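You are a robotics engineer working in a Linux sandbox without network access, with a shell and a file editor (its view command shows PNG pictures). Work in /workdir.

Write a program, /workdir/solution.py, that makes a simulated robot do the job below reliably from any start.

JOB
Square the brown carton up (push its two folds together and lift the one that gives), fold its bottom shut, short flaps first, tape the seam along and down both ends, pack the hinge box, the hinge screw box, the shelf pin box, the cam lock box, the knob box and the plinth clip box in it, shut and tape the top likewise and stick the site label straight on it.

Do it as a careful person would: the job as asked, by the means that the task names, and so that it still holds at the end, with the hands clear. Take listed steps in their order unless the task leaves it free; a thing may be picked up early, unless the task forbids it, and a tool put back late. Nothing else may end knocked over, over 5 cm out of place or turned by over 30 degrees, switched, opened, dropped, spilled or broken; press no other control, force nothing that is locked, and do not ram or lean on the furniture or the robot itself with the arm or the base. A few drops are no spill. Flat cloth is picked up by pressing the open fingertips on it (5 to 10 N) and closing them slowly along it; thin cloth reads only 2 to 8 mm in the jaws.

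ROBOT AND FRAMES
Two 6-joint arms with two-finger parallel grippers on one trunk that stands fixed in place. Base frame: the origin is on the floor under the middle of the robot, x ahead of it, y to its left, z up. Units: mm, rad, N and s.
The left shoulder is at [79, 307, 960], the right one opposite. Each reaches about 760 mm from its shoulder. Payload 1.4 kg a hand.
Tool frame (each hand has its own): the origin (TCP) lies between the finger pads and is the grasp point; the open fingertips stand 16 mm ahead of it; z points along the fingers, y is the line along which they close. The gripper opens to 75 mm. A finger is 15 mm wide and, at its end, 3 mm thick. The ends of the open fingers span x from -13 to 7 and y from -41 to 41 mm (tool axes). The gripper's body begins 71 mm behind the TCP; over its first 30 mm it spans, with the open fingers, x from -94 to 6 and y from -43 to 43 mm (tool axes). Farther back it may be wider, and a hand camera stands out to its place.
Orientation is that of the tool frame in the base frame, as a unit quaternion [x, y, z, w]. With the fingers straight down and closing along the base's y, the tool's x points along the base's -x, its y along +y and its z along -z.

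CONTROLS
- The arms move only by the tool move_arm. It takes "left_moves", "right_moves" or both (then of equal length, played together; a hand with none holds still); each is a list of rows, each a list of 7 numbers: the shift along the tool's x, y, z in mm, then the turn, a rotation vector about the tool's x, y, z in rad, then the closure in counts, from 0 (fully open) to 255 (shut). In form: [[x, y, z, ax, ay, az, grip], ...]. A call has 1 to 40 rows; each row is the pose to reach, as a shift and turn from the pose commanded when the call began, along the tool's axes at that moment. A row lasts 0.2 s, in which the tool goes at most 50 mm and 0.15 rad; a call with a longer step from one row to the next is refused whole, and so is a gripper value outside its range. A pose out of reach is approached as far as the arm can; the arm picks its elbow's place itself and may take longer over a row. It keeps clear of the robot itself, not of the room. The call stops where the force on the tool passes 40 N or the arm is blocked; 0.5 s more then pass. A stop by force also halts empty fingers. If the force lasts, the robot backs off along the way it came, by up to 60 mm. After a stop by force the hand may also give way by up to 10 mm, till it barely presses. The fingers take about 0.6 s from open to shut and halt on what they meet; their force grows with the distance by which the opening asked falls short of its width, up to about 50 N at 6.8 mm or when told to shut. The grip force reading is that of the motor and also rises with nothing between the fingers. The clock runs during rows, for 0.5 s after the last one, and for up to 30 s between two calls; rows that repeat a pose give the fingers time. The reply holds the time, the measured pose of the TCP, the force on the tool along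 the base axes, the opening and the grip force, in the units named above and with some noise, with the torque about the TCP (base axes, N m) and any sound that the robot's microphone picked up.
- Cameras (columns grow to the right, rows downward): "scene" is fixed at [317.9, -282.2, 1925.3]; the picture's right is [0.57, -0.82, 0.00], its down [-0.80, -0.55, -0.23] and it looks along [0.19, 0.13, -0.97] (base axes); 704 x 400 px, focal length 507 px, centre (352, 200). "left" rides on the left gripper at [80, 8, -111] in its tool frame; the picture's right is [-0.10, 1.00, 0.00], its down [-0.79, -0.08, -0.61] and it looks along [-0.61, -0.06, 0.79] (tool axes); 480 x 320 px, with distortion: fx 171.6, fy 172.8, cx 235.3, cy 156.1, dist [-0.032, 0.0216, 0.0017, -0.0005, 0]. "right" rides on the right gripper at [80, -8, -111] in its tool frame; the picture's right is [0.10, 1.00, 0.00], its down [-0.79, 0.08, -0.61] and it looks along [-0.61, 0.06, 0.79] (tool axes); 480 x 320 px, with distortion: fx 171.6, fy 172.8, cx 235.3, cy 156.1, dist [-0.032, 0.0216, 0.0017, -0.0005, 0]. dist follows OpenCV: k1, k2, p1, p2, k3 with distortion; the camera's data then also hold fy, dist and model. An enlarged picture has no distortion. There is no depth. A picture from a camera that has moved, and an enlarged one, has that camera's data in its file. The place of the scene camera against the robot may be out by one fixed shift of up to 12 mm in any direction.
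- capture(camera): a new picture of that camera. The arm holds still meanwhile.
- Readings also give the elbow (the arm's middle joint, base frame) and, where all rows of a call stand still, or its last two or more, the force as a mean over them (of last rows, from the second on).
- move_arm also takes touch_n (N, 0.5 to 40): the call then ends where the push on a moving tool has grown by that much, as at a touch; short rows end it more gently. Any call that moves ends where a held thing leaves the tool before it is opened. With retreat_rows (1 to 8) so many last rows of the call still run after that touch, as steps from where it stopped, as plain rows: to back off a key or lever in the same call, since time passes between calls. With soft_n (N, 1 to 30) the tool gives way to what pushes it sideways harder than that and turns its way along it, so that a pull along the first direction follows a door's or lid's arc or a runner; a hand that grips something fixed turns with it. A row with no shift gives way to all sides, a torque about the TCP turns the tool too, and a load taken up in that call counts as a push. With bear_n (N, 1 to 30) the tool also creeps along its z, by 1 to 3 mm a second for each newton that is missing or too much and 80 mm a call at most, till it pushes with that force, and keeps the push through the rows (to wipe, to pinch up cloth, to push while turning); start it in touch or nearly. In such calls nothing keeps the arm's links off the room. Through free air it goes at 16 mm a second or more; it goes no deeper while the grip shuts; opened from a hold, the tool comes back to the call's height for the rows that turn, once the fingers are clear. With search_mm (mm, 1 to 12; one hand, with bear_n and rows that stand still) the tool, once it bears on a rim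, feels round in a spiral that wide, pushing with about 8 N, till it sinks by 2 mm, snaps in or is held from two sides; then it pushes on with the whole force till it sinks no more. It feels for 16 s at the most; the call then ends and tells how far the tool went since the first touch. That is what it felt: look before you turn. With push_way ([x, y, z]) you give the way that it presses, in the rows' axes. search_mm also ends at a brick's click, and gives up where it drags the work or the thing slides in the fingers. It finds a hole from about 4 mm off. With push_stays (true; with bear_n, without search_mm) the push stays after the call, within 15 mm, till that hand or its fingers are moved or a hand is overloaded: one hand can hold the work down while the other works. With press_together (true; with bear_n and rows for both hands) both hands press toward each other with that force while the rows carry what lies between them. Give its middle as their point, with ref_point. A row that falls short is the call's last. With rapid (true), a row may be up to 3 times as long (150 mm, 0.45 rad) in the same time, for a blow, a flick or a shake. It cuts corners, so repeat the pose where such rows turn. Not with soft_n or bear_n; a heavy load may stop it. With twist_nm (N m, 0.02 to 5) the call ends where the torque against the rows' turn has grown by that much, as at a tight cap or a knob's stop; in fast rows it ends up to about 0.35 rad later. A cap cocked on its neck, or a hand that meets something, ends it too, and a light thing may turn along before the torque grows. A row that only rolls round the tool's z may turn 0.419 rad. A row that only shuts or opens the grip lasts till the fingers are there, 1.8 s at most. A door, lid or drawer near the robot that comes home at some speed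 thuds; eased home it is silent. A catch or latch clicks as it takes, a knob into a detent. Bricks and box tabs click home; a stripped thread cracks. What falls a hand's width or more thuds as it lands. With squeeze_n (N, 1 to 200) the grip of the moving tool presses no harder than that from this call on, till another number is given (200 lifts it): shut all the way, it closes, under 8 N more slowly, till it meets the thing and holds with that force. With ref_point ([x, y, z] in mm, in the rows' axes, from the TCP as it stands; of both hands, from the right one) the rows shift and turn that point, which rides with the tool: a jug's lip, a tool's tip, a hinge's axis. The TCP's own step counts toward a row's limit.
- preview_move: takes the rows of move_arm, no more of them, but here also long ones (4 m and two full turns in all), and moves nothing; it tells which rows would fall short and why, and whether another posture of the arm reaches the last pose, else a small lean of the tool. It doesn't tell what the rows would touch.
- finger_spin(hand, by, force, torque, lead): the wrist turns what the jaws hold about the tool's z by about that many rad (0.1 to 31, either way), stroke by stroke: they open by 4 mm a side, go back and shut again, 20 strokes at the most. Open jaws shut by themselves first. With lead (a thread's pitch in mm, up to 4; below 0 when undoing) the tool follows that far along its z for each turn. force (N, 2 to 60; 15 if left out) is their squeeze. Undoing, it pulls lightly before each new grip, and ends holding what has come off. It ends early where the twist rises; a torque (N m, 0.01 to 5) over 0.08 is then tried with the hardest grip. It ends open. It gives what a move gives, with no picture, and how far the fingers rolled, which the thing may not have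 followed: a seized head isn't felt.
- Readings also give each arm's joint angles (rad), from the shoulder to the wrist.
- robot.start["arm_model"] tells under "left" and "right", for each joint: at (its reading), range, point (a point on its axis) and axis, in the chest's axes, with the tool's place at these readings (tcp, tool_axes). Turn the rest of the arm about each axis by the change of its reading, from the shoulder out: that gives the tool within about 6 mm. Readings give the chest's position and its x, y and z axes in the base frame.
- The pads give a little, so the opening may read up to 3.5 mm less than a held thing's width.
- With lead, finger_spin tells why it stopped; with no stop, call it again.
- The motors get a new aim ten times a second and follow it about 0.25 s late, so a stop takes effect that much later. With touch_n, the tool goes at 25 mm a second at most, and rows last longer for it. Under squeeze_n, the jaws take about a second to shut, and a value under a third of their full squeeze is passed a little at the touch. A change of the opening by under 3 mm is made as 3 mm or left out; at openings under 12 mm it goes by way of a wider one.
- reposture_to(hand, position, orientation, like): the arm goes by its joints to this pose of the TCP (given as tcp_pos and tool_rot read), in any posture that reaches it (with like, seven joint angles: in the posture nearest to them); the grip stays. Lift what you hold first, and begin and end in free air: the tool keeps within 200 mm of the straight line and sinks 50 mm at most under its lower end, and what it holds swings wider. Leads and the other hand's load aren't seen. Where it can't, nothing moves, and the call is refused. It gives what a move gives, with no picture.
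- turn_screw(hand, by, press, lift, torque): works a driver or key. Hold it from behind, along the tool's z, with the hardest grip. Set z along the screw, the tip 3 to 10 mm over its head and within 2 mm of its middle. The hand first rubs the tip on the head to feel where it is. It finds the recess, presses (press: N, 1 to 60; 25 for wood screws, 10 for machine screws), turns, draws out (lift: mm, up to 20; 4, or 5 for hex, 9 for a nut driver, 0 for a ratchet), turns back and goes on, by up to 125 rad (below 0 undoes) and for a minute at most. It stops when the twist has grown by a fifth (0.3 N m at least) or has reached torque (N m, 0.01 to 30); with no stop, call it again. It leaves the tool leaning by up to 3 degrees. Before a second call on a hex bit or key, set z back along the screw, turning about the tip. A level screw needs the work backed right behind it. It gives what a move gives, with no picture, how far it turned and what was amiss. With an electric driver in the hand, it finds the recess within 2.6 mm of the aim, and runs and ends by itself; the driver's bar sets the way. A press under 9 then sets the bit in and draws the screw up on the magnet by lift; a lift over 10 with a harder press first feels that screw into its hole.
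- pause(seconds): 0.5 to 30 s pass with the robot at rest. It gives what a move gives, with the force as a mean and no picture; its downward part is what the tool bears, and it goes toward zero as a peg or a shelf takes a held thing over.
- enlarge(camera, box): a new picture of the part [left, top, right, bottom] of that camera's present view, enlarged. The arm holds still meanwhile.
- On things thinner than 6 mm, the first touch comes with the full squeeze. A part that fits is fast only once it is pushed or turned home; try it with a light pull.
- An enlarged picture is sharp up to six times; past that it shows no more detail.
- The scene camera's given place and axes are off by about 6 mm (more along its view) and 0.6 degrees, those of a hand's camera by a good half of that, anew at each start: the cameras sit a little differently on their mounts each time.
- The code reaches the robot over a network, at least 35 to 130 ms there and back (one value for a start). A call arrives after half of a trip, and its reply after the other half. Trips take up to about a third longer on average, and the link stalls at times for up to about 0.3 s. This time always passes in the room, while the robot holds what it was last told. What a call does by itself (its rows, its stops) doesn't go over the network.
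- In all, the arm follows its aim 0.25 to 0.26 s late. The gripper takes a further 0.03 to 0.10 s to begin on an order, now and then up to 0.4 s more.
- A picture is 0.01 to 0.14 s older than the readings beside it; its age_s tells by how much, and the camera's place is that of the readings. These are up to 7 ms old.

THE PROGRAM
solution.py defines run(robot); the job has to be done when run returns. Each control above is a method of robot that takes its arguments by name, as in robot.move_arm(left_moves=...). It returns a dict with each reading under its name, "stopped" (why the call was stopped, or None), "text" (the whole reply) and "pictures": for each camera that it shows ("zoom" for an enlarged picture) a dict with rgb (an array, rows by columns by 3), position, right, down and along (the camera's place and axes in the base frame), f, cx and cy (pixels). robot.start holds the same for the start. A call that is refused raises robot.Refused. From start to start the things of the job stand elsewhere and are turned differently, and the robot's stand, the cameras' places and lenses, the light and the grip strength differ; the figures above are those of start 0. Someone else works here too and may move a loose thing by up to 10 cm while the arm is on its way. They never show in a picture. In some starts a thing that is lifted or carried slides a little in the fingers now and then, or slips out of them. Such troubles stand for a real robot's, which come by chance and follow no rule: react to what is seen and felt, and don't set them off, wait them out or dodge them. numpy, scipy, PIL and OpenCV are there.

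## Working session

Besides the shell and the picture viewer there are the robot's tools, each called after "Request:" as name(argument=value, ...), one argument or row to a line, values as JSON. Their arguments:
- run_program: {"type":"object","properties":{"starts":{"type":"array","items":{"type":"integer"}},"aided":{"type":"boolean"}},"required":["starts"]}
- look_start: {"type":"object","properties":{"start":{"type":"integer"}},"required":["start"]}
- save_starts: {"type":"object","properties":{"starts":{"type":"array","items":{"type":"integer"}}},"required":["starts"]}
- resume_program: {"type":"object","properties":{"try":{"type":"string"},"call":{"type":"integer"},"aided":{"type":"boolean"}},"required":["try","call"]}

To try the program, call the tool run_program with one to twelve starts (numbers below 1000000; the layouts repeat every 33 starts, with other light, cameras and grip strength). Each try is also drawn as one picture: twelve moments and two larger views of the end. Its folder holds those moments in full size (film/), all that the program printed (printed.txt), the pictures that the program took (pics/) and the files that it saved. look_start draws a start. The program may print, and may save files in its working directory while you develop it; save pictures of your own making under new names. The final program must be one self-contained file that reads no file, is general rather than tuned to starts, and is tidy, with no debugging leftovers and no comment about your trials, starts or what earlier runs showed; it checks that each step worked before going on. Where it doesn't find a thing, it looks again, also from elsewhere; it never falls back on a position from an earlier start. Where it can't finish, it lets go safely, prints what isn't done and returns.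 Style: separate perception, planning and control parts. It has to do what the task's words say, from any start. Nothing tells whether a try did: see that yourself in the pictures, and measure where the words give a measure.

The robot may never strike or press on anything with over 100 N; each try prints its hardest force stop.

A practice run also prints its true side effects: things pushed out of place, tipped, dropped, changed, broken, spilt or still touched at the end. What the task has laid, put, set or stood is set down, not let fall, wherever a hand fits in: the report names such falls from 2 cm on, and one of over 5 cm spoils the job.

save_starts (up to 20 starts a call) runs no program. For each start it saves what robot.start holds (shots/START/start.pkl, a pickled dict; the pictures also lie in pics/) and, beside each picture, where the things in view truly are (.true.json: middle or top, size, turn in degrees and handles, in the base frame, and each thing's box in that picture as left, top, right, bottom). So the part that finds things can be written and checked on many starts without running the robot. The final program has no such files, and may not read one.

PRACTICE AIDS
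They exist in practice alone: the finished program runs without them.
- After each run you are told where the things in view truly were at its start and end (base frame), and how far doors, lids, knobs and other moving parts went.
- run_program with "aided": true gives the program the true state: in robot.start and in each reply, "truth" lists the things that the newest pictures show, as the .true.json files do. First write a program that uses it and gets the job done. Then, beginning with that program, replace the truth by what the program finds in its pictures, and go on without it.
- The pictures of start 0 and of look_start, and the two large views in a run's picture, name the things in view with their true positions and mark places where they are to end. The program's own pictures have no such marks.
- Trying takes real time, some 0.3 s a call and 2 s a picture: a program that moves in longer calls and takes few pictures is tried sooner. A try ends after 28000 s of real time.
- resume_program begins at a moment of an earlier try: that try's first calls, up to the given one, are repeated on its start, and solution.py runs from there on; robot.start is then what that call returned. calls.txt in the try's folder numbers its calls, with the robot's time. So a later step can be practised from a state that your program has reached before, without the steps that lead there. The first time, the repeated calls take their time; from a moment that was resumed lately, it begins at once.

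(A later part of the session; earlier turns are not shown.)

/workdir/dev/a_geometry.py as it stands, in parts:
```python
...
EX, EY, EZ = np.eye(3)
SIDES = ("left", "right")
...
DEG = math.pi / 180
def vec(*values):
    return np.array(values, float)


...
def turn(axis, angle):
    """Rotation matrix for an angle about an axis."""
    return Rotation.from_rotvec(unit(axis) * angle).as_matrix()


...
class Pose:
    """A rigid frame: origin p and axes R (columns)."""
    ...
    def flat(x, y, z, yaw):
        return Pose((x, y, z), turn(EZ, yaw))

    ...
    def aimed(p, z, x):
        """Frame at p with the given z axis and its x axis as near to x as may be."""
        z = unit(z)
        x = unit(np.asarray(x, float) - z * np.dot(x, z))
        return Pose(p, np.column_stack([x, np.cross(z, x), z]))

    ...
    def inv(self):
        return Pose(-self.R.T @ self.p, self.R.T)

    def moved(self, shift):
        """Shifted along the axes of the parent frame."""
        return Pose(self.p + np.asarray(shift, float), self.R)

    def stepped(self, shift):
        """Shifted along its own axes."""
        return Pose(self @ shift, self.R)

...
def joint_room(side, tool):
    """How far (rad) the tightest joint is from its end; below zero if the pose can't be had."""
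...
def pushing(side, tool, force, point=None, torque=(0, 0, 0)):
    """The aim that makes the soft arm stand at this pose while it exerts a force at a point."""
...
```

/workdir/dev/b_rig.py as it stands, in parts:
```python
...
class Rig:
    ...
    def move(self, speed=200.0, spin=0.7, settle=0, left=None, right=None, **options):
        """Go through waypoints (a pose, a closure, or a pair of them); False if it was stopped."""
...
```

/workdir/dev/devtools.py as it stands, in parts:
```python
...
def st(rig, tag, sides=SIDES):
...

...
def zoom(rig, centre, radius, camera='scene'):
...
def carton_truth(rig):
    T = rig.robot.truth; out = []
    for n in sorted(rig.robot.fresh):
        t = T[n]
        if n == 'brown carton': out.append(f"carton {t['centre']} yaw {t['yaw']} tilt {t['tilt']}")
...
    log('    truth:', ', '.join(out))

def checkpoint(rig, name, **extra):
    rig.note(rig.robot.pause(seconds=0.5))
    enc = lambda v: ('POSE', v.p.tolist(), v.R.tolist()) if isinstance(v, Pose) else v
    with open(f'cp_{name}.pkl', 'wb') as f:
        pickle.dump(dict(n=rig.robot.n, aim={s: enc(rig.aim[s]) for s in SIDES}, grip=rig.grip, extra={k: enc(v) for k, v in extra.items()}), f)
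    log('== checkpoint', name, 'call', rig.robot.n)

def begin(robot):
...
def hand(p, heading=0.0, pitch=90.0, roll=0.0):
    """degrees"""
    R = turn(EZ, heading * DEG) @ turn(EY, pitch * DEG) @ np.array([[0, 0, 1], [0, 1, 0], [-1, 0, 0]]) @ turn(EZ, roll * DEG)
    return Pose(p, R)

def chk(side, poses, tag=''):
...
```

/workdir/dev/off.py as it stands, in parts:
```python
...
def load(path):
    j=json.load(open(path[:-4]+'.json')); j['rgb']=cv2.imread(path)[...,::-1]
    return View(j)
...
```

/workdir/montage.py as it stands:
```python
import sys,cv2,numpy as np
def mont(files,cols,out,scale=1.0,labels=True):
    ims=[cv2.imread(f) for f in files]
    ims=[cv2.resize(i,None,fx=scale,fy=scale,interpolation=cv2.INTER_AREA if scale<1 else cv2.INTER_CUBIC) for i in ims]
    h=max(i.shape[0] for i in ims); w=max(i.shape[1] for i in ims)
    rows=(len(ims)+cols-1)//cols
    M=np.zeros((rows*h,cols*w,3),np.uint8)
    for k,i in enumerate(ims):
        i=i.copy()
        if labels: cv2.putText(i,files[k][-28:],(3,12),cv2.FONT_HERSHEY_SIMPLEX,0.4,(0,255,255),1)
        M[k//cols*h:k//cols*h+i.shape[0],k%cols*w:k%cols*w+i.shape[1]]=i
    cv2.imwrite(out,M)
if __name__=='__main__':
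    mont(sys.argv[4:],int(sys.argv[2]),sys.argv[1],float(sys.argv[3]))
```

```bash
cd /workdir && cat dev/b_rig.py dev/devtools.py dev/build.py dev/show.sh dev/off.py; cat dev/exp/e5.py dev/exp/e3.py
```

```text
# ======================================================================================
# Control: the robot's calls in terms of poses in the base frame
# ======================================================================================

class Trouble(Exception):
    """A step that could not be done or did not work."""


class Rig:
    """Keeps track of what the hands were told and what they read, and turns paths into rows."""

    ROW_TIME = 0.2

    def __init__(self, robot):
        self.robot = robot
        self.at, self.force, self.moment, self.gap = {}, {}, {}, {}
        self.note(robot.start)
        self.aim = dict(self.at)
        self.grip = {side: OPEN for side in SIDES}

    def note(self, reply):
        self.reply = reply
        for side in SIDES:
            if side + "_tcp_pos" in reply:
                axes = Rotation.from_quat(reply[side + "_tool_rot"]).as_matrix()
                self.at[side] = Pose(reply[side + "_tcp_pos"], axes)
                self.force[side] = np.array(reply.get(side + "_mean force", reply[side + "_contact_force"]))
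                self.moment[side] = np.array(reply[side + "_moment"])
                self.gap[side] = reply[side + "_finger_gap"]
        return reply

    def lag(self, side):
        """How far the hand is held off its aim: the soft arm's measure of a push."""
        return self.at[side].p - self.aim[side].p

    def move(self, speed=200.0, spin=0.7, settle=0, left=None, right=None, **options):
        """Go through waypoints (a pose, a closure, or a pair of them); False if it was stopped."""
        paths = {s: list(p) if isinstance(p, list) else [p]
                 for s, p in (("left", left), ("right", right)) if p is not None}
        rows = {side: [] for side in paths}
        last = {side: (self.aim[side], self.grip[side]) for side in paths}
        for k in range(max(len(path) for path in paths.values())):
            goals, count = {}, 1
            for side, path in paths.items():
                goal = path[k] if k < len(path) else last[side]
                if isinstance(goal, Pose):
                    goal = (goal, last[side][1])
                elif not isinstance(goal, tuple):
                    goal = (last[side][0], goal)
                goals[side] = goal
                length, angle = last[side][0].gap(goal[0])
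                count = max(count, math.ceil(max(length / speed, angle / spin) / self.ROW_TIME - 1e-6))
            for side, (pose, grip) in goals.items():
                rows[side] += [(last[side][0].toward(pose, (i + 1) / count), grip) for i in range(count)]
            last = goals
        for side in rows:
            rows[side] += rows[side][-1:] * settle
        while any(rows.values()):
            count = min(self._rows_in_one_call(side, rows[side]) for side in rows)
            if not self._play({side: rows[side][:count] for side in rows}, options):
                return False
            rows = {side: rows[side][count:] for side in rows}
        return True

    def _rows_in_one_call(self, side, rows):
        for count, (pose, _) in enumerate(rows[:40]):
            if self.aim[side].gap(pose)[1] > 2.8:
                return count
        return min(40, len(rows))

    def _play(self, rows, options):
        moves = {}
        for side, steps in rows.items():
            back = self.aim[side].inv()
            relative = [(back @ pose, grip) for pose, grip in steps]
            moves[side + "_moves"] = [[*map(float, step.p), *map(float, rotvec(step.R)), int(grip)]
                                      for step, grip in relative]
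        reply = self.note(self.robot.move_arm(**moves, **options))
        for side, steps in rows.items():
            self.aim[side], self.grip[side] = steps[-1]
            if reply["stopped"] or side + " hand out of reach" in reply["text"]:
                self.aim[side] = self.at[side]
        return not reply["stopped"]

    def jump(self, side, pose):
        """Go by the joints to a pose in free air; afterwards the aim is known exactly."""
        quaternion = Rotation.from_matrix(pose.R).as_quat()
        self.note(self.robot.reposture_to(hand=side, position=[*map(float, pose.p)],
                                          orientation=[*map(float, quaternion)]))
        self.aim[side] = pose

    def capture(self, camera):
        return View(self.robot.capture(camera=camera)["pictures"][camera])

    def enlarge(self, camera, box):
        return View(self.robot.enlarge(camera=camera, box=[int(v) for v in box])["pictures"]["zoom"])


class View:
    """A picture with its camera."""

    def __init__(self, picture):
        self.rgb = np.ascontiguousarray(picture["rgb"], np.uint8)
        axes = np.column_stack([picture["right"], picture["down"], picture["along"]])
        self.pose = Pose(picture["position"], Rotation.from_matrix(axes).as_matrix())
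        self.f = vec(picture["f"], picture.get("fy", picture["f"]))
        self.centre = vec(picture["cx"], picture["cy"]) - 0.5
        self.size = vec(self.rgb.shape[1], self.rgb.shape[0])

    def project(self, points):
        local = self.pose.inv() @ points
        return self.centre + self.f * local[..., :2] / np.maximum(local[..., 2:], 1e-3)

    def rays(self, pixels):
        flat = (np.asarray(pixels, float) - self.centre) / self.f
        return np.concatenate([flat, np.ones(flat.shape[:-1] + (1,))], -1) @ self.pose.R.T

    def at_height(self, pixels, z):
        rays = self.rays(pixels)
        return self.pose.p + rays * (z - self.pose.p[2]) / rays[..., 2:]

    def box_round(self, points):
        """The part of the picture, in its own proportions, that holds these points."""
        pixels = self.project(np.asarray(points, float))
        low, high = pixels.min(0), pixels.max(0)
        half = self.size / 2 * float(np.clip(((high - low) / self.size).max(), 1 / 6, 1))
        middle = np.clip((low + high) / 2, half, self.size - half)
        return np.concatenate([middle - half, middle + half]).round()


# ---------------- development aids (not part of the final program) ----------------
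import pickle, json, time, sys
np.set_printoptions(precision=1, suppress=True, linewidth=170)
_LOG = []
def log(*a):
    _LOG.append(' '.join(f'{x:.2f}' if isinstance(x, float) else str(x) for x in a))
    with open('log.txt', 'w') as f: f.write('\n'.join(_LOG) + '\n')

class Spy:
    def __init__(self, robot, n0=0):
        self._r = robot; self.n = n0; self.Refused = robot.Refused; self.start = robot.start
        self.truth = {t['name']: t for t in robot.start.get('truth', [])}; self.fresh = list(self.truth); self.clock = 0
    def __getattr__(self, name):
        f = getattr(self._r, name)
        def call(**k):
            self.n += 1
            r = f(**k)
            self.clock = r.get('clock', self.clock)
            if r.get('truth'):
                self.truth.update({t['name']: t for t in r['truth']}); self.fresh = [t['name'] for t in r['truth']]
            extra = [l for l in r['text'].split('\n') if not l.startswith(('clock', 'left_', 'right_', 'chest', 'taken', 'left joints', 'right joints'))]
            if extra and name not in ('enlarge',): log('   !!', self.n, name, ' | '.join(extra))
            return r
        return call

def st(rig, tag, sides=SIDES):
    log(f'[{rig.robot.n} t{rig.robot.clock:.0f}] {tag}', *[f'| {s[0]} {I(rig.at[s].p)} lag {I(rig.lag(s))} rot {I(rotvec(rig.at[s].R @ rig.aim[s].R.T) / DEG)} F {I(rig.force[s])} g{rig.gap[s]:.1f}' for s in sides])

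def I(v): return ','.join(str(int(round(x))) for x in v)

def zoom(rig, centre, radius, camera='scene'):
    if camera == 'scene':
        if not hasattr(rig, 'devscene'): rig.devscene = rig.capture('scene')
        v = rig.devscene
    else:
        v = rig.capture(camera)
    c = np.array(centre, float)
    return rig.enlarge(camera, v.box_round([c + v.pose.R[:, 1] * radius, c - v.pose.R[:, 1] * radius]))

def carton_truth(rig):
    T = rig.robot.truth; out = []
    for n in sorted(rig.robot.fresh):
        t = T[n]
        if n == 'brown carton': out.append(f"carton {t['centre']} yaw {t['yaw']} tilt {t['tilt']}")
        elif 'carton' in n and 'now' in t: out.append(''.join(w[0] for w in n.split()[2:]) + f" {t['now']:.3g}")
    log('    truth:', ', '.join(out))

def checkpoint(rig, name, **extra):
    rig.note(rig.robot.pause(seconds=0.5))
    enc = lambda v: ('POSE', v.p.tolist(), v.R.tolist()) if isinstance(v, Pose) else v
    with open(f'cp_{name}.pkl', 'wb') as f:
        pickle.dump(dict(n=rig.robot.n, aim={s: enc(rig.aim[s]) for s in SIDES}, grip=rig.grip, extra={k: enc(v) for k, v in extra.items()}), f)
    log('== checkpoint', name, 'call', rig.robot.n)

def begin(robot):
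    cp = pickle.loads(RESUME) if RESUME else None
    rig = Rig(Spy(robot, cp['n'] if cp else 0))
    dec = lambda v: Pose(v[1], v[2]) if isinstance(v, tuple) and v and isinstance(v[0], str) and v[0] == 'POSE' else v
    if cp:
        rig.aim = {s: dec(cp['aim'][s]) for s in SIDES}; rig.grip = cp['grip']
        return rig, {k: dec(v) for k, v in cp['extra'].items()}
    for s in SIDES: rig.jump(s, Pose.aimed(rig.at[s].p, -EZ, -EX))
    return rig, {}

def hand(p, heading=0.0, pitch=90.0, roll=0.0):
    """degrees"""
    R = turn(EZ, heading * DEG) @ turn(EY, pitch * DEG) @ np.array([[0, 0, 1], [0, 1, 0], [-1, 0, 0]]) @ turn(EZ, roll * DEG)
    return Pose(p, R)

def chk(side, poses, tag=''):
    poses = poses if isinstance(poses, list) else [poses]
    for i, P in enumerate(poses):
        if isinstance(P, tuple): P = P[0]
        if isinstance(P, Pose) and joint_room(side, P) < 0.0:
            q = arm_joints(side, P)
            log('   ?? out of reach', tag, side, i, P.p, None if q is None else q / DEG)
    return poses

TIP = vec(-2, 0, 16)
def tipat(p, R):
    R = R.R if isinstance(R, Pose) else R
    return Pose(np.asarray(p, float) - R @ TIP, R)
import sys,glob
# usage: build.py exp.py [checkpoint.pkl]
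parts=sorted(glob.glob('/workdir/dev/[a-z]_*.py'))
src=''.join(open(p).read() for p in parts)+open('/workdir/dev/devtools.py').read()
src+='\nRESUME = %r\n'%(open(sys.argv[2],'rb').read() if len(sys.argv)>2 else None)
src+=open(sys.argv[1]).read()
compile(src,'solution.py','exec')
open('/workdir/solution.py','w').write(src)
#!/bin/bash
# show.sh [cols] [scale] [pattern]
cd /workdir; R=$(ls -d runs/* | tail -1); echo $R; cat $R/log.txt; tail -5 $R/printed.txt; python3 montage.py /tmp/m.png ${1:-4} ${2:-0.65} $R/pics/${3:-*_zoom}.png
# offline helpers
import glob,json,pickle,os
for _p in sorted(glob.glob('/workdir/dev/[a-z]_*.py')): exec(compile(open(_p).read(),_p,'exec'))
RESUME=None
exec(open('/workdir/dev/devtools.py').read())
def log(*a): print(*a)
def load(path):
    j=json.load(open(path[:-4]+'.json')); j['rgb']=cv2.imread(path)[...,::-1]
    return View(j)
def rect(v,frame,ur,vr,res,grid=10):
    """picture of the frame's xy plane: x to the right, y down"""
    us=np.arange(ur[0],ur[1],res);vs=np.arange(vr[0],vr[1],res)
    U,V=np.meshgrid(us,vs); px=v.project(frame@np.stack([U,V,U*0],-1)).astype('f4')
    im=cv2.remap(v.rgb[...,::-1].copy(),px[...,0],px[...,1],cv2.INTER_CUBIC)
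    if grid:
      for u in range(int(math.ceil(ur[0]/grid))*grid,int(ur[1]),grid):
        for w in range(int(math.ceil(vr[0]/grid))*grid,int(vr[1]),grid):
            c=(int(round((u-ur[0])/res)),int(round((w-vr[0])/res)))
            big=u%(5*grid)==0 and w%(5*grid)==0
            cv2.circle(im,c,2 if big else 1,(0,0,255) if big else (255,80,0),-1)
            if big: cv2.putText(im,f'{u},{w}',(c[0]+2,c[1]-3),0,0.35,(0,200,0),1)
    return im
def stack(ims,cols):
    h=max(i.shape[0] for i in ims); w=max(i.shape[1] for i in ims)
    M=np.zeros((-(-len(ims)//cols)*h,cols*w,3),np.uint8)
    for k,i in enumerate(ims): M[k//cols*h:k//cols*h+i.shape[0],k%cols*w:k%cols*w+i.shape[1]]=i
    return M
def gun(rig,where,r=150):
    zoom(rig,where,r); t=rig.robot.truth.get('red tape gun'); log('   gun',t if 'red tape gun' in rig.robot.fresh else None)
    return Pose.flat(*t['centre'],t['yaw']*DEG)
def run(robot):
    rig,X=begin(robot)
    rig.move(right=(hand((380,-350,950),-20,80),OPEN))
    G=gun(rig,(450,-515,770))
    H=G@hand((-80,-14,0),0,90)
    rig.move(right=chk('right',[(H.moved((0,0,80)),100),H]),speed=120,settle=2); st(rig,'at',['right']); rig.capture('right')
    rig.move(right=SHUT,settle=4); st(rig,'shut',['right'])
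    rig.move(right=H.moved((0,0,40)),speed=60,settle=4); st(rig,'lift',['right']); log(rig.moment['right']*1000); gun(rig,G.p)
    G2=Pose.flat(400,-520,769,60*DEG); H2=G2@G.inv()@H
    rig.move(right=chk('right',[H2.moved((0,0,40)),H2.moved((0,0,2))]),speed=80,settle=2); st(rig,'laid',['right'])
    rig.move(right=[100,100,100,H2.moved((0,0,100))]); G=gun(rig,G2.p)
    H=G@hand((-48,-14,0),180,90)
    rig.move(right=chk('right',[G@hand((-60,-14,100),-90,90),H.moved((0,0,80)),H]),speed=120,settle=2); st(rig,'at',['right']); rig.capture('right')
    rig.move(right=SHUT,settle=4); st(rig,'shut',['right']); G=gun(rig,G.p); rig.capture('right')
    held=rig.at['right'].inv()@G
    rig.move(right=H.moved((0,0,60)),speed=60,settle=4); st(rig,'lift',['right']); log(rig.moment['right']*1000); gun(rig,G.p); rig.capture('right')
    P=hand((480,-400,1050),0,0)
    rig.move(right=chk('right',[H.moved((0,0,180)),hand((450,-420,1030),-60,50),P]),settle=4); st(rig,'hang',['right']); log(rig.moment['right']*1000); gun(rig,P.p); rig.capture('right')
    checkpoint(rig,'hang',held=held)
def run(robot):
    rig,X=begin(robot); C=X['C']
    mid=C@(0,-60,80)
    def L(y,z,f=0,up=0,lean=20): return pushing('left',tipat(C@(0,y,z),C.R@turn(EX,-lean*DEG)@hand((0,0,0),0,80,0).R),C.R@vec(0,-f,up),C@(0,y,z))
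    def R(y,z,f=0,up=0,lean=4): return pushing('right',tipat(C@(0,y,z),C.R@turn(EX,lean*DEG)@hand((0,0,0),0,88,0).R),C.R@vec(0,f,up),C@(0,y,z))
    tip=lambda s: C.inv()@(rig.at[s]@TIP)
    def tips(tag): log(tag,'tips',I(tip('left')),I(tip('right')),'F',I(rig.force['left']),I(rig.force['right']))
    zl,zr,yl,yr=1.7,-0.3,135,-280
    seq=((12,0),(12,16),(25,16),(25,16),(25,16),(24,30))
    rig.move(left=[L(yl,zl,f-2,-8) for f,h in seq],right=[R(yr,zr+1+h,f,0.5-f*h/410) for f,h in seq],speed=60); tips('pop')
    hy=yr+174
    def arc(a,f=None):
        y,z=hy-170*math.cos(a*DEG),4+170*math.sin(a*DEG)
        d=vec(hy+240-y,4-z); lever=170*240*math.sin(a*DEG)/np.linalg.norm(d)
        f=min(20,450/lever) if f is None else f; d=unit(d)*f
        return R(y-5,z-10,d[0],d[1]-(1.0 if f else 0),np.interp(a,[12,70,120],[4,0,-5]))
    rig.move(left=L(yl,zl,5,-8,45),right=arc(20),speed=100,settle=2); tips('20'); zoom(rig,mid,200); carton_truth(rig)
    last=20
    for a in (50,90,120):
        rig.move(right=chk('right',[arc(x) for x in np.linspace(last,a,abs(a-last)//5+1)]),speed=80,settle=3); last=a
        tips(f'arc {a}'); zoom(rig,mid,200); carton_truth(rig)
    rig.move(right=[arc(x,0) for x in np.linspace(120,75,10)]+[R(-200,230)],speed=80); zoom(rig,mid,200); carton_truth(rig)
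    rig.move(left=L(yl+50,150,0,0,40)); zoom(rig,mid,200); carton_truth(rig)
    checkpoint(rig,'sq',C=C)
    rig.robot.pause(seconds=20); zoom(rig,mid,200); carton_truth(rig)
```

View /workdir/start0/pics/000_scene.png

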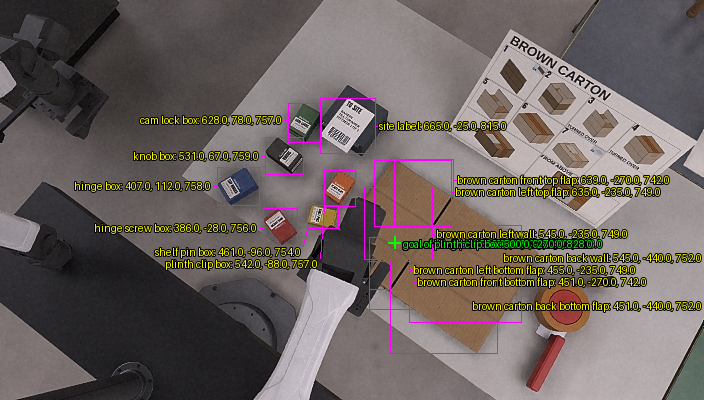

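```bash
cd /workdir && ls shots/7 shots/7/pics; python3 - <<'E'
import json,glob
for s in range(20):
    for f in sorted(glob.glob(f'shots/{s}/pics/*.true.json')):
        j=json.load(open(f))
        L=j if isinstance(j,list) else j.get('things',j)
        for t in L:
            if 'gun' in t['name'] or 'tape' in t['name']: print(s,f[-20:],t)
E
```

```text
shots/7:
pics
start.pkl

shots/7/pics:
000_left.json
000_left.png
000_left.true.json
000_right.json
000_right.png
000_right.true.json
000_scene.json
000_scene.png
000_scene.true.json
```

```bash
cd /workdir && ls runs/012_start7 runs/014_start7 runs/013_start7/pics; cat runs/014_start7/log.txt runs/013_start7/log.txt; grep -rl "gun" runs/*/ shots --include=*.json --include=*.txt | head -20; python3 - <<'E'
import json
j=json.load(open('shots/7/pics/000_scene.true.json'))
for t in j: print(t)
E
```

```text
runs/012_start7:
calls.txt
cp_sq.pkl
film
film.png
log.txt
pics
printed.txt
solution.py

runs/013_start7/pics:
014_scene.json
014_scene.png
015_zoom.json
015_zoom.png
017_scene.json
017_scene.png
019_scene.json
019_scene.png
021_scene.json
021_scene.png
023_scene.json
023_scene.png
025_scene.json
025_scene.png
028_scene.json
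028_scene.png
032_scene.json
032_scene.png
035_scene.json
035_scene.png
037_scene.json
037_scene.png
040_scene.json
040_scene.png
044_scene.json
044_scene.png
046_scene.json
046_scene.png

runs/014_start7:
calls.txt
film
film.png
log.txt
pics
printed.txt
solution.py
   gun None
pop tips -2,127,4 6,-269,31 F 0,21,7 0,-22,0
20 tips 0,140,2 7,-263,46 F 0,7,10 3,-12,0
    truth: carton [413.0, -103.0, 742.0] yaw -90.0 tilt 0, bw 162, lbf 0, ltf -0, lw 18, rbf -0, rw 18
arc 60 0 57.50 0 [413.0, -103.0, 742.0] 2,-4,2
   back 20 12.30 0 [413.0, -104.0, 742.0] 0,0,1
arc 80 0 12.30 0 [413.0, -104.0, 742.0] -3,0,-1
   back 35 12.30 0 [413.0, -104.0, 742.0] 0,0,1
arc 92 0 12.30 0 [413.0, -104.0, 742.0] -4,-1,0
   back 40 12.30 0 [413.0, -104.0, 742.0] 0,0,1
arc 92 20 12.30 0 [413.0, -104.0, 742.0] -2,-1,0
   back 40 12.30 0 [413.0, -104.0, 742.0] -1,1,0
arc 110 0 12.30 0 [413.0, -104.0, 742.0] -4,-2,-1
   back 45 12.30 0 [413.0, -104.0, 742.0] -2,1,1
arc 110 20 12.30 0 [413.0, -104.0, 742.0] -2,-1,0
   back 45 12.30 0 [413.0, -104.0, 742.0] 0,0,1
runs/005_start10/log.txt
runs/014_start7/log.txt
runs/014_start7/printed.txt
time_s
things
```

```bash
cd /workdir && grep -i gun runs/005_start10/log.txt | cut -c1-600; cat runs/012_start7/printed.txt | cut -c1-400| head -30; python3 - <<'E'
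import json
j=json.load(open('shots/7/pics/000_scene.true.json'))
for t in j['things']: print(t)
E
cat dev/exp/e1.py | head -40
```

```text
[16 t17] gun | r at [ 484.5 -554.1  884.2] lag [  4.5   5.9 -15.8] rot [3.4 0.3 0.8] F [-7.9  4.7 -0.6] gap 75.0
[19 t19] gun | r at [ 526.3 -631.4  859. ] lag [  6.3   8.6 -21. ] rot [3.6 0.6 0.9] F [-9.3  8.3 -1.6] gap 75.0
[22 t21] gun | r at [ 598.8 -570.3  841.3] lag [-21.2 -10.3  -8.7] rot [ 5.4  1.7 15.5] F [-1.8 -0.7  0.9] gap 75.0
{'name': 'brown carton', 'centre': [411.0, -120.0, 742.0], 'size': [240.0, 101.0, 4.0], 'yaw': -90.0, 'tilt': 0, 'foot_top_z': [740.0, 743.0]}
{'name': 'hinge box', 'centre': [405.0, 319.0, 758.0], 'size': [52.0, 78.0, 36.0], 'yaw': -64.0, 'tilt': 0, 'foot_top_z': [740.0, 776.0]}
{'name': 'brown carton inside', 'top': [366.0, -120.0, 828.0], 'size': [228.0, 158.0], 'yaw': -90.0}
{'name': 'hinge screw box', 'centre': [342.0, 158.0, 756.0], 'size': [46.0, 70.0, 32.0], 'yaw': 165.0, 'tilt': 0, 'foot_top_z': [740.0, 772.0], 'box': [258, 181, 286, 217]}
{'name': 'shelf pin box', 'centre': [289.0, 64.0, 754.0], 'size': [42.0, 62.0, 28.0], 'yaw': 177.0, 'tilt': 0, 'foot_top_z': [740.0, 768.0], 'box': [268, 226, 282, 242]}
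{'name': 'cam lock box', 'centre': [524.0, 317.0, 757.0], 'size': [50.0, 74.0, 34.0], 'yaw': -144.0, 'tilt': 0, 'foot_top_z': [740.0, 774.0], 'box': [269, 100, 300, 125]}
{'name': 'knob box', 'centre': [295.0, 280.0, 759.0], 'size': [46.0, 76.0, 38.0], 'yaw': 122.0, 'tilt': 0, 'foot_top_z': [740.0, 778.0], 'box': [212, 164, 240, 197]}
{'name': 'plinth clip box', 'centre': [437.0, 108.0, 757.0], 'size': [44.0, 68.0, 34.0], 'yaw': -72.0, 'tilt': 0, 'foot_top_z': [740.0, 774.0]}
{'name': 'site label', 'centre': [580.0, 127.0, 815.0], 'size': [76.0, 114.0, 0.0], 'yaw': -111.0, 'tilt': 0, 'foot_top_z': [814.0, 816.0], 'box': [322, 112, 377, 155]}
{'name': 'brown carton left bottom flap', 'centre': [321.0, -84.0, 749.0], 'handles': [[286.0, -111.0, 750.0]], 'moves': 'turns', 'axis': [-0.01, -1.0, 0.03], 'pivot': [364.0, -84.0, 749.0], 'now': 0.0, 'shut_open': [90.0, 0.0], 'box': [328, 252, 374, 312]}
{'name': 'brown carton front bottom flap', 'centre': [317.0, -119.0, 742.0], 'handles': [[283.0, -80.0, 742.0]], 'moves': 'turns', 'axis': [0.01, 1.0, 0.0], 'pivot': [360.0, -120.0, 742.0], 'now': 0.0, 'shut_open': [90.0, 0.0], 'box': [326, 287, 375, 320]}
{'name': 'brown carton left wall', 'centre': [411.0, -85.0, 749.0], 'moves': 'turns', 'axis': [-1.0, 0.01, 0.0], 'pivot': [410.0, -170.0, 750.0], 'now': 2.0, 'shut_open': [90.0, 0.0], 'box': [341, 210, 403, 286]}
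{'name': 'brown carton back bottom flap', 'centre': [316.0, -289.0, 752.0], 'handles': [[281.0, -328.0, 752.0]], 'moves': 'turns', 'axis': [-0.01, -1.0, 0.0], 'pivot': [359.0, -289.0, 752.0], 'now': 0.0, 'shut_open': [90.0, 0.0], 'box': [350, 288, 451, 394]}
{'name': 'brown carton left top flap', 'centre': [501.0, -86.0, 749.0], 'handles': [[536.0, -86.0, 749.0]], 'moves': 'turns', 'axis': [0.01, 1.0, -0.03], 'pivot': [458.0, -85.0, 749.0], 'now': 0.0, 'shut_open': [90.0, 0.0], 'box': [354, 188, 426, 257]}
{'name': 'brown carton front top flap', 'centre': [505.0, -121.0, 742.0], 'handles': [[539.0, -121.0, 742.0]], 'moves': 'turns', 'axis': [-0.01, -1.0, 0.0], 'pivot': [461.0, -120.0, 742.0], 'now': 0.0, 'shut_open': [90.0, 0.0], 'box': [378, 187, 428, 257]}
{'name': 'brown carton back wall', 'centre': [410.0, -290.0, 752.0], 'moves': 'turns', 'axis': [-1.0, 0.01, 0.0], 'pivot': [409.0, -410.0, 750.0], 'now': 178.0, 'shut_open': [90.0, 0.0], 'box': [374, 256, 483, 365]}
def run(robot):
    rig,_=begin(robot)
    cam=View(robot.start['pictures']['scene']).pose.p
    # right gripper seen along its y and along its x
    p=vec(520,-250,1000); d=unit(p-cam); z=unit(np.cross(d,EZ)); z=z if z[0]>0 else -z
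    z=unit(vec(1,0,0)-d*d[0])
    for x,g in ((d,OPEN),(d,SHUT),(np.cross(d,z),SHUT)):
        P=Pose.aimed(p+z*70,z,x); chk('right',P)
        rig.move(right=(P,g),settle=3); st(rig,'pose',['right'])
        log(repr(rig.at['right'].p.tolist()),repr(rig.at['right'].R.tolist()))
        zoom(rig,p,130); zoom(rig,P.p,40)
    rig.capture('right'); rig.move(right=OPEN); rig.capture('right')
    # gun from near
    for P in (hand((480,-560,900),-30,70),hand((520,-640,880),-20,60),hand((620,-560,850),-80,50)):
        chk('right',P); rig.move(right=P); st(rig,'gun',['right']); zoom(rig,(600,-690,770),70,'right')
```

```bash
cd /workdir && ls runs/005_start10/pics runs/003_start10/pics runs/004_start9/pics | grep png | tr '\n' ' '; python3 montage.py /tmp/m.png 3 1.0 runs/005_start10/pics/018_zoom.png runs/005_start10/pics/021_zoom.png runs/005_start10/pics/024_zoom.png
```

```text
000_left.png 000_right.png 000_scene.png 001_zoom.png 002_zoom.png 003_zoom.png 004_zoom.png 005_zoom.png 006_zoom.png 007_zoom.png 008_zoom.png 000_left.png 000_right.png 000_scene.png 057_right.png 000_left.png 000_right.png 000_scene.png 005_scene.png 006_zoom.png 007_zoom.png 009_zoom.png 010_zoom.png 013_zoom.png 014_zoom.png 015_right.png 017_right.png 020_right.png 021_zoom.png 023_right.png 024_zoom.png 026_right.png 027_zoom.png [ WARN:0@0.025] global loadsave.cpp:275 findDecoder imread_('runs/005_start10/pics/018_zoom.png'): can't open/read file: check file path/integrity
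Traceback (most recent call last):
  File "/workdir/montage.py", line 14, in <module>
    mont(sys.argv[4:],int(sys.argv[2]),sys.argv[1],float(sys.argv[3]))
    ~~~~^^^^^^^^^^^^^^^^^^^^^^^^^^^^^^^^^^^^^^^^^^^^^^^^^^^^^^^^^^^^^^
  File "/workdir/montage.py", line 4, in mont
    ims=[cv2.resize(i,None,fx=scale,fy=scale,interpolation=cv2.INTER_AREA if scale<1 else cv2.INTER_CUBIC) for i in ims]
         ~~~~~~~~~~^^^^^^^^^^^^^^^^^^^^^^^^^^^^^^^^^^^^^^^^^^^^^^^^^^^^^^^^^^^^^^^^^^^^^^^^^^^^^^^^^^^^^^^
cv2.error: OpenCV(4.12.0) /io/opencv/modules/imgproc/src/resize.cpp:4208: error: (-215:Assertion failed) !ssize.empty() in function 'resize'
```

View /tmp/m.png

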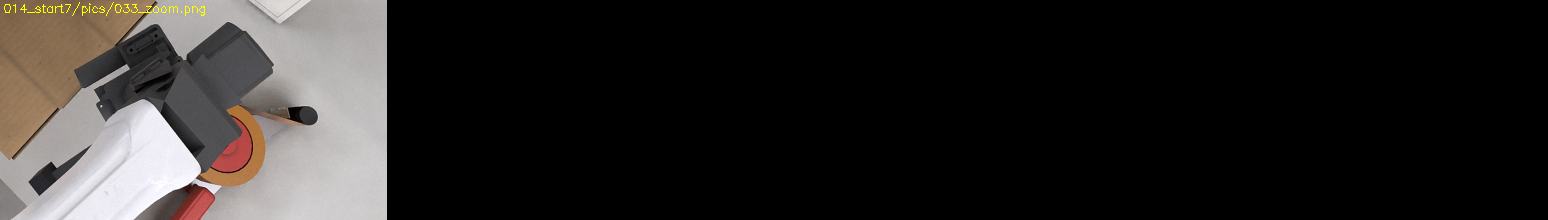

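```bash
cd /workdir && python3 montage.py /tmp/m.png 3 1.0 runs/005_start10/pics/021_zoom.png runs/005_start10/pics/024_zoom.png runs/005_start10/pics/027_zoom.png; python3 montage.py /tmp/m2.png 4 0.55 runs/003_start10/pics/00[1-8]_zoom.png
```

```text
(no output)
```

View /tmp/m.png

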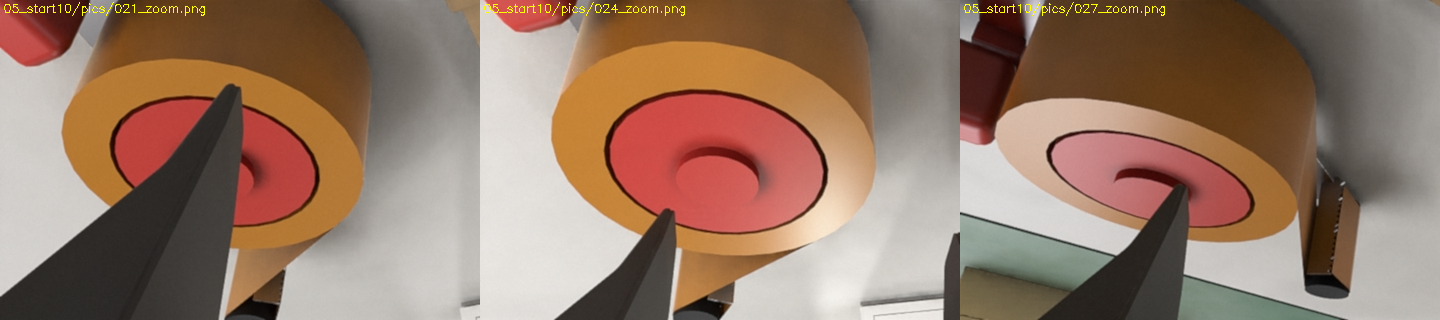

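View /tmp/m2.png

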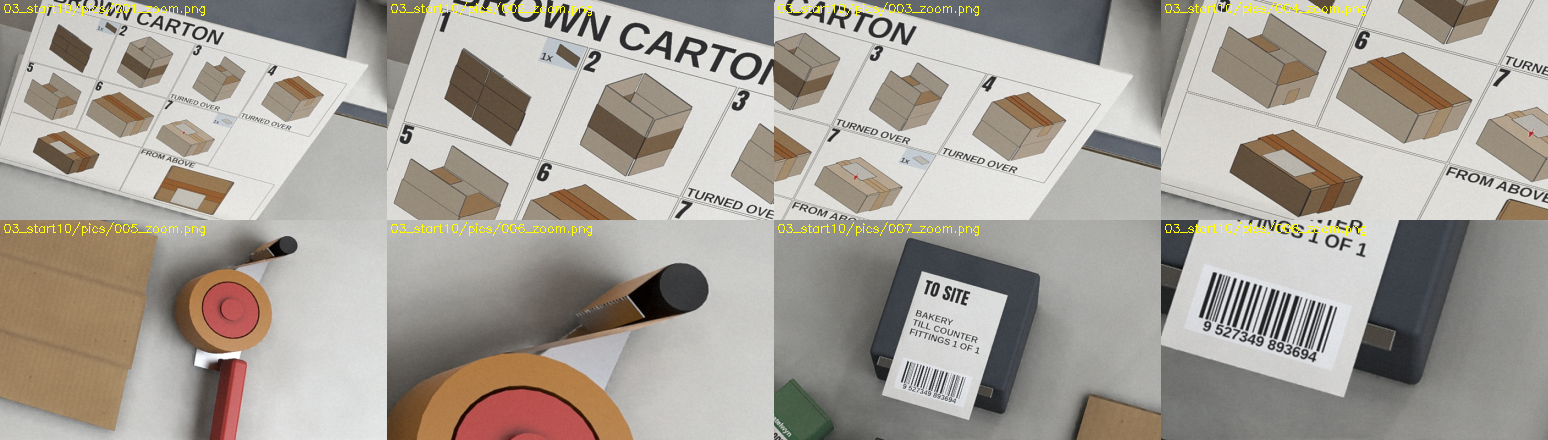

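```bash
cd /workdir && python3 montage.py /tmp/m.png 2 1.0 runs/003_start10/pics/00[56]_zoom.png
```

```text
(no output)
```

View /tmp/m.png

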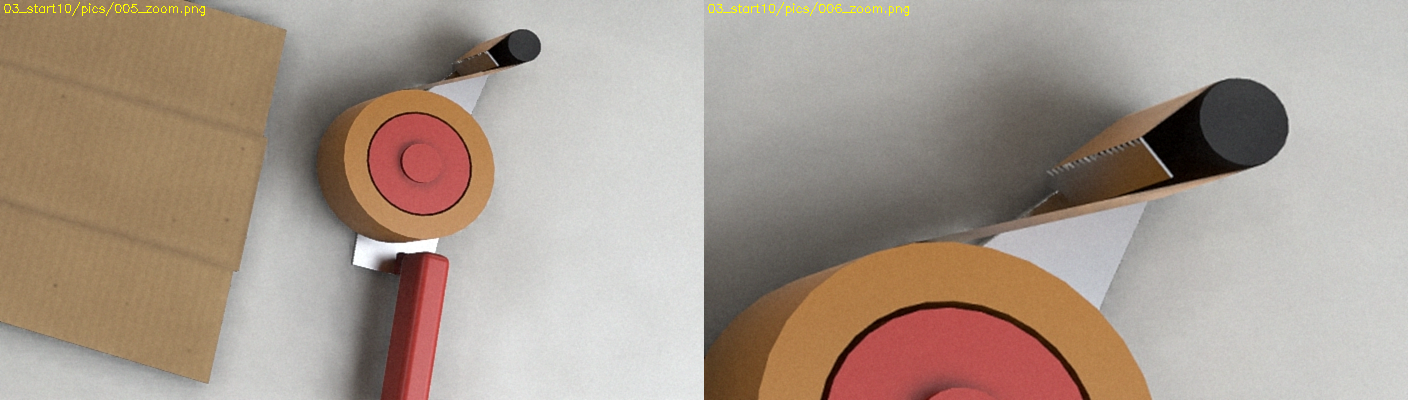

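```bash
cd /workdir/dev && cat > s1.py <<'E'
exec(open('off.py').read())
import itertools
def gunpose(p,s,theta):
    h=math.cos(theta*DEG)*s+math.sin(theta*DEG)*EZ
    return Pose.aimed(p,np.cross(EZ,s),-h)
def stroke(c,hd,top,th0=80,th1=30):
    s=vec(math.cos(hd*DEG),math.sin(hd*DEG),0); c=vec(*c,top)
    return [gunpose(c+s*a+EZ*z,s,t) for a,z,t in ((-136,-50,th0),(-136,12,th0),(0,12,65),(136,12,55),(136,-50,52),(136,-50,th1))]
for flip in (0,180):
  print('flip',flip)
  for c in ((400,-150),(440,-250),(400,-300),(500,-250)):
    out=[]
    for hd in range(-30,230,15):
        best=(-9,)
        for gp in range(30,131,10):
            H=hand((-187,40,0),flip,gp)
            r=min(joint_room('right',G@H) for top in (927,842) for G in stroke(c,hd,top))
            best=max(best,(r,gp))
        if best[0]>-0.1: out.append(f'{hd}:{best[0]/DEG:.0f}@{best[1]}')
    print(' ',c,' '.join(out))
E
python3 s1.py
```

```text
flip 0
  (400, -150) 
  (440, -250) 
  (400, -300) 
  (500, -250) 
flip 180
  (400, -150) 75:2@90 90:11@100 105:18@100 120:25@100 135:24@110 150:21@120 165:1@120
  (440, -250) 60:3@90 75:12@100 90:20@100 105:26@100 120:26@110 135:18@120
  (400, -300) 45:-2@90 60:6@100 75:12@100 90:18@100 105:20@100 120:17@130 135:12@120
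  (500, -250) 75:19@90 90:26@100 105:27@100 120:32@110 135:11@110
```

```bash
cd /workdir/dev && cat > s2.py <<'E'
exec(open('off.py').read())
def wallgrip(p,m,fwd,phi,alpha,cam):
    d=math.cos(phi*DEG)*fwd-math.sin(phi*DEG)*EZ
    z=-m*math.cos(alpha*DEG)+d*math.sin(alpha*DEG)
    P=Pose.aimed(p,z,cam*m)
    return P.stepped((7*cam,0,-16))
def runs(ok,xs):
    out=[];s=None
    for o,x in zip(list(ok)+[False],list(xs)+[xs[-1]+5]):
        if o and s is None: s=x
        if not o and s is not None: out.append(f'{s}..{x-5}'); s=None
    return ','.join(out)
xs=list(range(-120,240,5))
for c,yaw in (((440,-250),0),((440,-250),-20),((440,-250),20),((400,-130),0)):
  C=Pose.flat(*c,740,yaw*DEG); print(c,yaw)
  for cam in (-1,1):
    for alpha in ((20,35,48) if cam<0 else (20,30)):
      print('  cam',cam,'a',alpha,end=' ')
      for side,sg in (('left',1),('right',-1)):
        for h in (60,150):
          ok=[joint_room(side,C@wallgrip((0,124*sg,h),sg*EY,EX,phi,alpha,cam))>0.06 for phi in xs]
          print(f'| {side[0]}{h}',runs(ok,xs).ljust(16),end='')
      print()
E
python3 s2.py
```

```text
(440, -250) 0
  cam -1 a 20 | l60 0..35,175..180  | l150 -20..35,175..185| r60                 | r150                 
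  cam -1 a 35 | l60 10..35          | l150 0..35           | r60 10..80          | r150 10..65          
  cam -1 a 48 | l60 10..35          | l150 0..35           | r60 5..95           | r150 5..85           
  cam 1 a 20 | l60 15..185         | l150 0..185          | r60                 | r150                 
  cam 1 a 30 | l60 15..140         | l150 0..135          | r60                 | r150                 
(440, -250) -20
  cam -1 a 20 | l60 -45..85         | l150 -40..90         | r60 15..115         | r150 15..95          
  cam -1 a 35 | l60 -15..85         | l150 -20..85         | r60 10..120         | r150 5..105          
  cam -1 a 48 | l60 -5..85          | l150 -10..80         | r60 20..120         | r150 10..110         
  cam 1 a 20 | l60 -5..90          | l150 -15..90         | r60                 | r150                 
  cam 1 a 30 | l60 0..85           | l150 -10..80         | r60 100..115        | r150 10..10,100..100 
(440, -250) 20
  cam -1 a 20 | l60                 | l150 10..25,165..180 | r60                 | r150                 
  cam -1 a 35 | l60 20..25,170..175 | l150 5..25,170..180  | r60                 | r150                 
  cam -1 a 48 | l60 15..20          | l150 5..20           | r60 15..60          | r150 15..45          
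  cam 1 a 20 | l60 25..185         | l150 5..190          | r60                 | r150                 
  cam 1 a 30 | l60 15..185         | l150 0..190          | r60                 | r150                 
(400, -130) 0
  cam -1 a 20 | l60 30..45          | l150 10..45          | r60 15..110         | r150 15..90          
  cam -1 a 35 | l60 30..55,155..155 | l150 15..55          | r60 10..120         | r150 5..105          
  cam -1 a 48 | l60 30..55,135..140 | l150 15..55,135..135 | r60 15..120         | r150 10..110         
  cam 1 a 20 | l60 40..160         | l150 20..160         | r60                 | r150                 
  cam 1 a 30 | l60 35..150         | l150 20..145         | r60 105..110        | r150 5..5            
```

```bash
cd /workdir/dev && cat > s3.py <<'E'
exec(open('off.py').read())
import itertools
def proj(j,pose,P):
    L=pose.inv()@P
    K=np.array([[j['f'],0,j['cx']],[0,j.get('fy',j['f']),j['cy']],[0,0,1]])
    return cv2.projectPoints(L.reshape(-1,1,3),np.zeros(3),np.zeros(3),K,np.array(j.get('dist',[0]*5),float))[0].reshape(-1,2)
for s in range(20):
    st_=pickle.load(open(f'../shots/{s}/start.pkl','rb'))
    for cam in ('left',):
        j=json.load(open(f'../shots/{s}/pics/000_{cam}.json')); v=load(f'../shots/{s}/pics/000_{cam}.png')
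        T=[t for t in json.load(open(f'../shots/{s}/pics/000_{cam}.true.json'))['things'] if 'box' in t and (t['name'].endswith(' box') or 'label' in t['name']) and min(t['box'][:2])>2 and t['box'][2]<477 and t['box'][3]<317]
        if len(T)<3: continue
        tool=Pose(st_[cam+'_tcp_pos'],Rotation.from_quat(st_[cam+'_tool_rot']).as_matrix())
        def res(x):
            P=tool@Pose(x[3:],Rotation.from_rotvec(x[:3]*DEG).as_matrix())@tool.inv()@v.pose
            r=[]
            for t in T:
                c=Pose.flat(*t['centre'],t['yaw']*DEG)@(np.array(list(itertools.product((-.5,.5),repeat=3)))*t['size'])
                px=proj(j,P,c); r+=list(np.r_[px.min(0),px.max(0)]-t['box'])
            return np.r_[r,x[3:]/8]
        o=optimize.least_squares(res,np.zeros(6),loss='soft_l1'); o=optimize.least_squares(res,o.x,loss='cauchy')
        print(s,cam,len(T),o.x,'med',np.median(abs(o.fun)).round(2))
E
python3 s3.py
```

```text
0 left 5 [-1.7 -1.2  2.9 -7.6  8.7  5. ] med 0.26
1 left 7 [-3.1  4.   0.6 -3.5  8.1  7.5] med 0.44
2 left 5 [ 3.3 -0.8  2.1  0.5 -1.4  2.3] med 0.33
3 left 6 [ 2.6 -2.7 -4.8 -2.3 -2.1  4.4] med 0.39
4 left 5 [-2.2 -1.9  0.1  1.6 11.4 -3.6] med 0.22
5 left 8 [-0.8  0.  -2.4 -0.1  4.2 -0.9] med 0.35
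6 left 6 [-2.8 -0.2 -2.2  2.9  7.4 -3.6] med 0.31
7 left 7 [-1.4 -1.8 -1.8  0.7 -1.7 -1.5] med 0.29
8 left 5 [ 0.6  1.6  0.2 -0.8 -1.5 -1.4] med 0.24
9 left 4 [ -2.1  -1.2   0.2   2.    6.9 -12.5] med 0.26
10 left 6 [ 0.6 -1.4 -0.9 -5.4  0.  -0.6] med 0.33
11 left 6 [ 1.2  2.3  6.3 -0.7 -8.1 -0.6] med 0.43
12 left 7 [ 1.  -0.8  2.4  3.1  1.1 -2.9] med 0.24
13 left 7 [ 1.1 -0.2 -3.3 -1.1 -3.   5.9] med 0.34
14 left 6 [ 2.   1.8 -0.1  3.1  0.9 -1.9] med 0.39
15 left 8 [-0.3 -0.1 -0.1  2.8  1.3 -5.9] med 0.36
16 left 7 [-4.9  0.9 -2.  -2.3  5.8  2. ] med 0.56
17 left 8 [  1.7  -1.   -2.5  -0.3 -11.3   2.4] med 0.34
18 left 7 [-1.4  0.8 -0.4 -0.6  8.3 -0.9] med 0.42
19 left 7 [-0.6 -0.6  0.6  1.7 -4.7  1.6] med 0.38
```

```bash
cd /workdir/dev
cat >> devtools.py <<'E'

def wallgrip(W, sg, phi, alpha, cam):
    d = vec(math.cos(phi * DEG), 0, -math.sin(phi * DEG)); m = sg * EY
    return W @ Pose.aimed((0, 0, 0), -m * math.cos(alpha * DEG) + d * math.sin(alpha * DEG), cam * m).stepped((7 * cam, 0, -16))
E
cat > exp/e6.py <<'E'
def run(robot):
    rig,X=begin(robot)
    C=Pose.flat(410,-119,740,-1*DEG); a=64.7*DEG; sk=math.pi/2-a
    K=C.stepped((0,-85*math.cos(a),4+85*math.sin(a)))
    par={'left':(1,38,22,1),'right':(-1,18,42,-1)}
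    def G(s,K,skew,off=0,f=0):
        sg=par[s][0]; W=(K@Pose((0,120*sg,0),turn(EX,skew))).stepped((0,(4+off)*sg,0))
        P=wallgrip(W,*par[s]); chk(s,P)
        return pushing(s,P,-sg*f*K.R[:,1],W.p)
    def both(L,**k): return rig.move(**{s:[G(s,*x) for x in L] for s in SIDES},**k)
    def look(tag): st(rig,tag); zoom(rig,K.p+EZ*40,220); carton_truth(rig)
    rig.move(**{s:[(G(s,K,sk,50).moved((0,0,170)),40)] for s in SIDES})
    both([(K,sk,40),(K,sk,10)],settle=2); look('near')
    both([(K,sk,0),(K,sk,0,12)],speed=50,settle=2); look('sq')
    K1=C.stepped((0,-40,89))
    both([(K1,0,0,12)],speed=50,spin=.3,settle=2); look('square')
    def Kp(t,up=10): return Pose(C@(-30*t,-40-60*t,89*math.cos(t*math.pi/2)+136*math.sin(t*math.pi/2)+up),turn(EZ,-12*DEG*min(1,2*t))@turn(EY,t*math.pi/2))
    both([(Kp(t),0,0,12) for t in np.linspace(0,.5,6)],speed=100,spin=.5,settle=2); look('half')
    both([(Kp(t),0,0,12) for t in np.linspace(.5,1,6)],speed=100,spin=.5,settle=2); look('up')
    both([(Kp(1,-2),0,0,12)],speed=40,settle=2); look('down')
    both([(Kp(1,-2),0,0,0),(Kp(1,-2),0,40)],speed=80); look('free')
    rig.move(**{s:[rig.aim[s].moved((-30,60*par[s][0],100))] for s in SIDES}); look('away')
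    checkpoint(rig,'stand')
E
python3 build.py exp/e6.py ../runs/012_start7/cp_sq.pkl
```

```text
(no output)
```

Request:
resume_program(
  try="012_start7",
  call=21,
  aided=true,
)

```text
start 7: the program ran to its end; ended at 56 s after 19 calls; force stops 0; side effects: none; picture: runs/015_start7/film.png
truly, at the start (base frame, mm): brown carton middle [411.0, -120.0, 742.0], turned -90.0 degrees; hinge box middle [405.0, 319.0, 758.0], turned -64.0 degrees; brown carton inside top [366.0, -120.0, 828.0], turned -90.0 degrees; hinge screw box middle [342.0, 158.0, 756.0], turned 165.0 degrees; shelf pin box middle [289.0, 64.0, 754.0], turned 177.0 degrees; cam lock box middle [524.0, 317.0, 757.0], turned -144.0 degrees; knob box middle [295.0, 280.0, 759.0], turned 122.0 degrees; plinth clip box middle [437.0, 108.0, 757.0], turned -72.0 degrees; site label middle [580.0, 127.0, 815.0], turned -111.0 degrees; brown carton left bottom flap middle [321.0, -84.0, 749.0], turned to 0.0 degrees (shut 90.0, open 0.0); brown carton front bottom flap middle [317.0, -119.0, 742.0], turned to 0.0 degrees (shut 90.0, open 0.0); brown carton left wall middle [411.0, -85.0, 749.0], turned to 2.0 degrees (shut 90.0, open 0.0); brown carton back bottom flap middle [316.0, -289.0, 752.0], turned to 0.0 degrees (shut 90.0, open 0.0); brown carton left top flap middle [501.0, -86.0, 749.0], turned to 0.0 degrees (shut 90.0, open 0.0); brown carton front top flap middle [505.0, -121.0, 742.0], turned to 0.0 degrees (shut 90.0, open 0.0); brown carton back wall middle [410.0, -290.0, 752.0], turned to 178.0 degrees (shut 90.0, open 0.0)
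truly, at the end (base frame, mm): brown carton middle [399.0, -51.0, 742.0], turned -90.0 degrees; hinge box middle [405.0, 319.0, 758.0], turned -64.0 degrees; brown carton inside top [355.0, -51.0, 828.0], turned -90.0 degrees; hinge screw box middle [342.0, 158.0, 756.0], turned 165.0 degrees; shelf pin box middle [282.0, 101.0, 754.0], turned -179.0 degrees; cam lock box middle [524.0, 317.0, 757.0], turned -144.0 degrees; knob box middle [295.0, 280.0, 759.0], turned 122.0 degrees; plinth clip box middle [437.0, 108.0, 757.0], turned -72.0 degrees; site label middle [580.0, 127.0, 815.0], turned -111.0 degrees; brown carton left wall middle [400.0, 23.0, 815.0], turned to 56.1 degrees (shut 90.0, open 0.0); brown carton right bottom flap middle [308.0, -219.0, 813.0], turned to -0.0 degrees (shut 90.0, open 0.0); brown carton left top flap middle [490.0, 22.0, 815.0], turned to 0.0 degrees (shut 90.0, open 0.0); brown carton right wall middle [398.0, -220.0, 813.0], turned to 56.1 degrees (shut 90.0, open 0.0); red tape gun middle [453.0, -515.0, 769.0], turned 1.0 degrees; brown carton left bottom flap middle [310.0, 23.0, 815.0], turned to 1.0 degrees (shut 90.0, open 0.0); brown carton back wall middle [399.0, -146.0, 887.0], turned to 123.9 degrees (shut 90.0, open 0.0)
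truly, parts that move: brown carton left bottom flap turns from 90 (shut) to 0 (open) degrees: 0 at the start, 0 to 1 on the way, 1 at the end; brown carton front bottom flap turns from 90 (shut) to 0 (open) degrees: 0 at the start, 0 to 0 on the way, 0 at the end; brown carton left wall turns from 90 (shut) to 0 (open) degrees: 2 at the start, 2 to 64.7 on the way, 56.1 at the end; brown carton back bottom flap turns from 90 (shut) to 0 (open) degrees: 0 at the start, 0 to 0 on the way, 0 at the end; brown carton left top flap turns from 90 (shut) to 0 (open) degrees: 0 at the start, 0 to 0 on the way, 0 at the end; brown carton front top flap turns from 90 (shut) to 0 (open) degrees: 0 at the start, 0 to 0 on the way, 0 at the end; brown carton back wall turns from 90 (shut) to 0 (open) degrees: 178 at the start, 115.3 to 178 on the way, 123.9 at the end; brown carton right wall turns from 90 (shut) to 0 (open) degrees: 64.7 at the start, 48.5 to 64.7 on the way, 56.1 at the end
```

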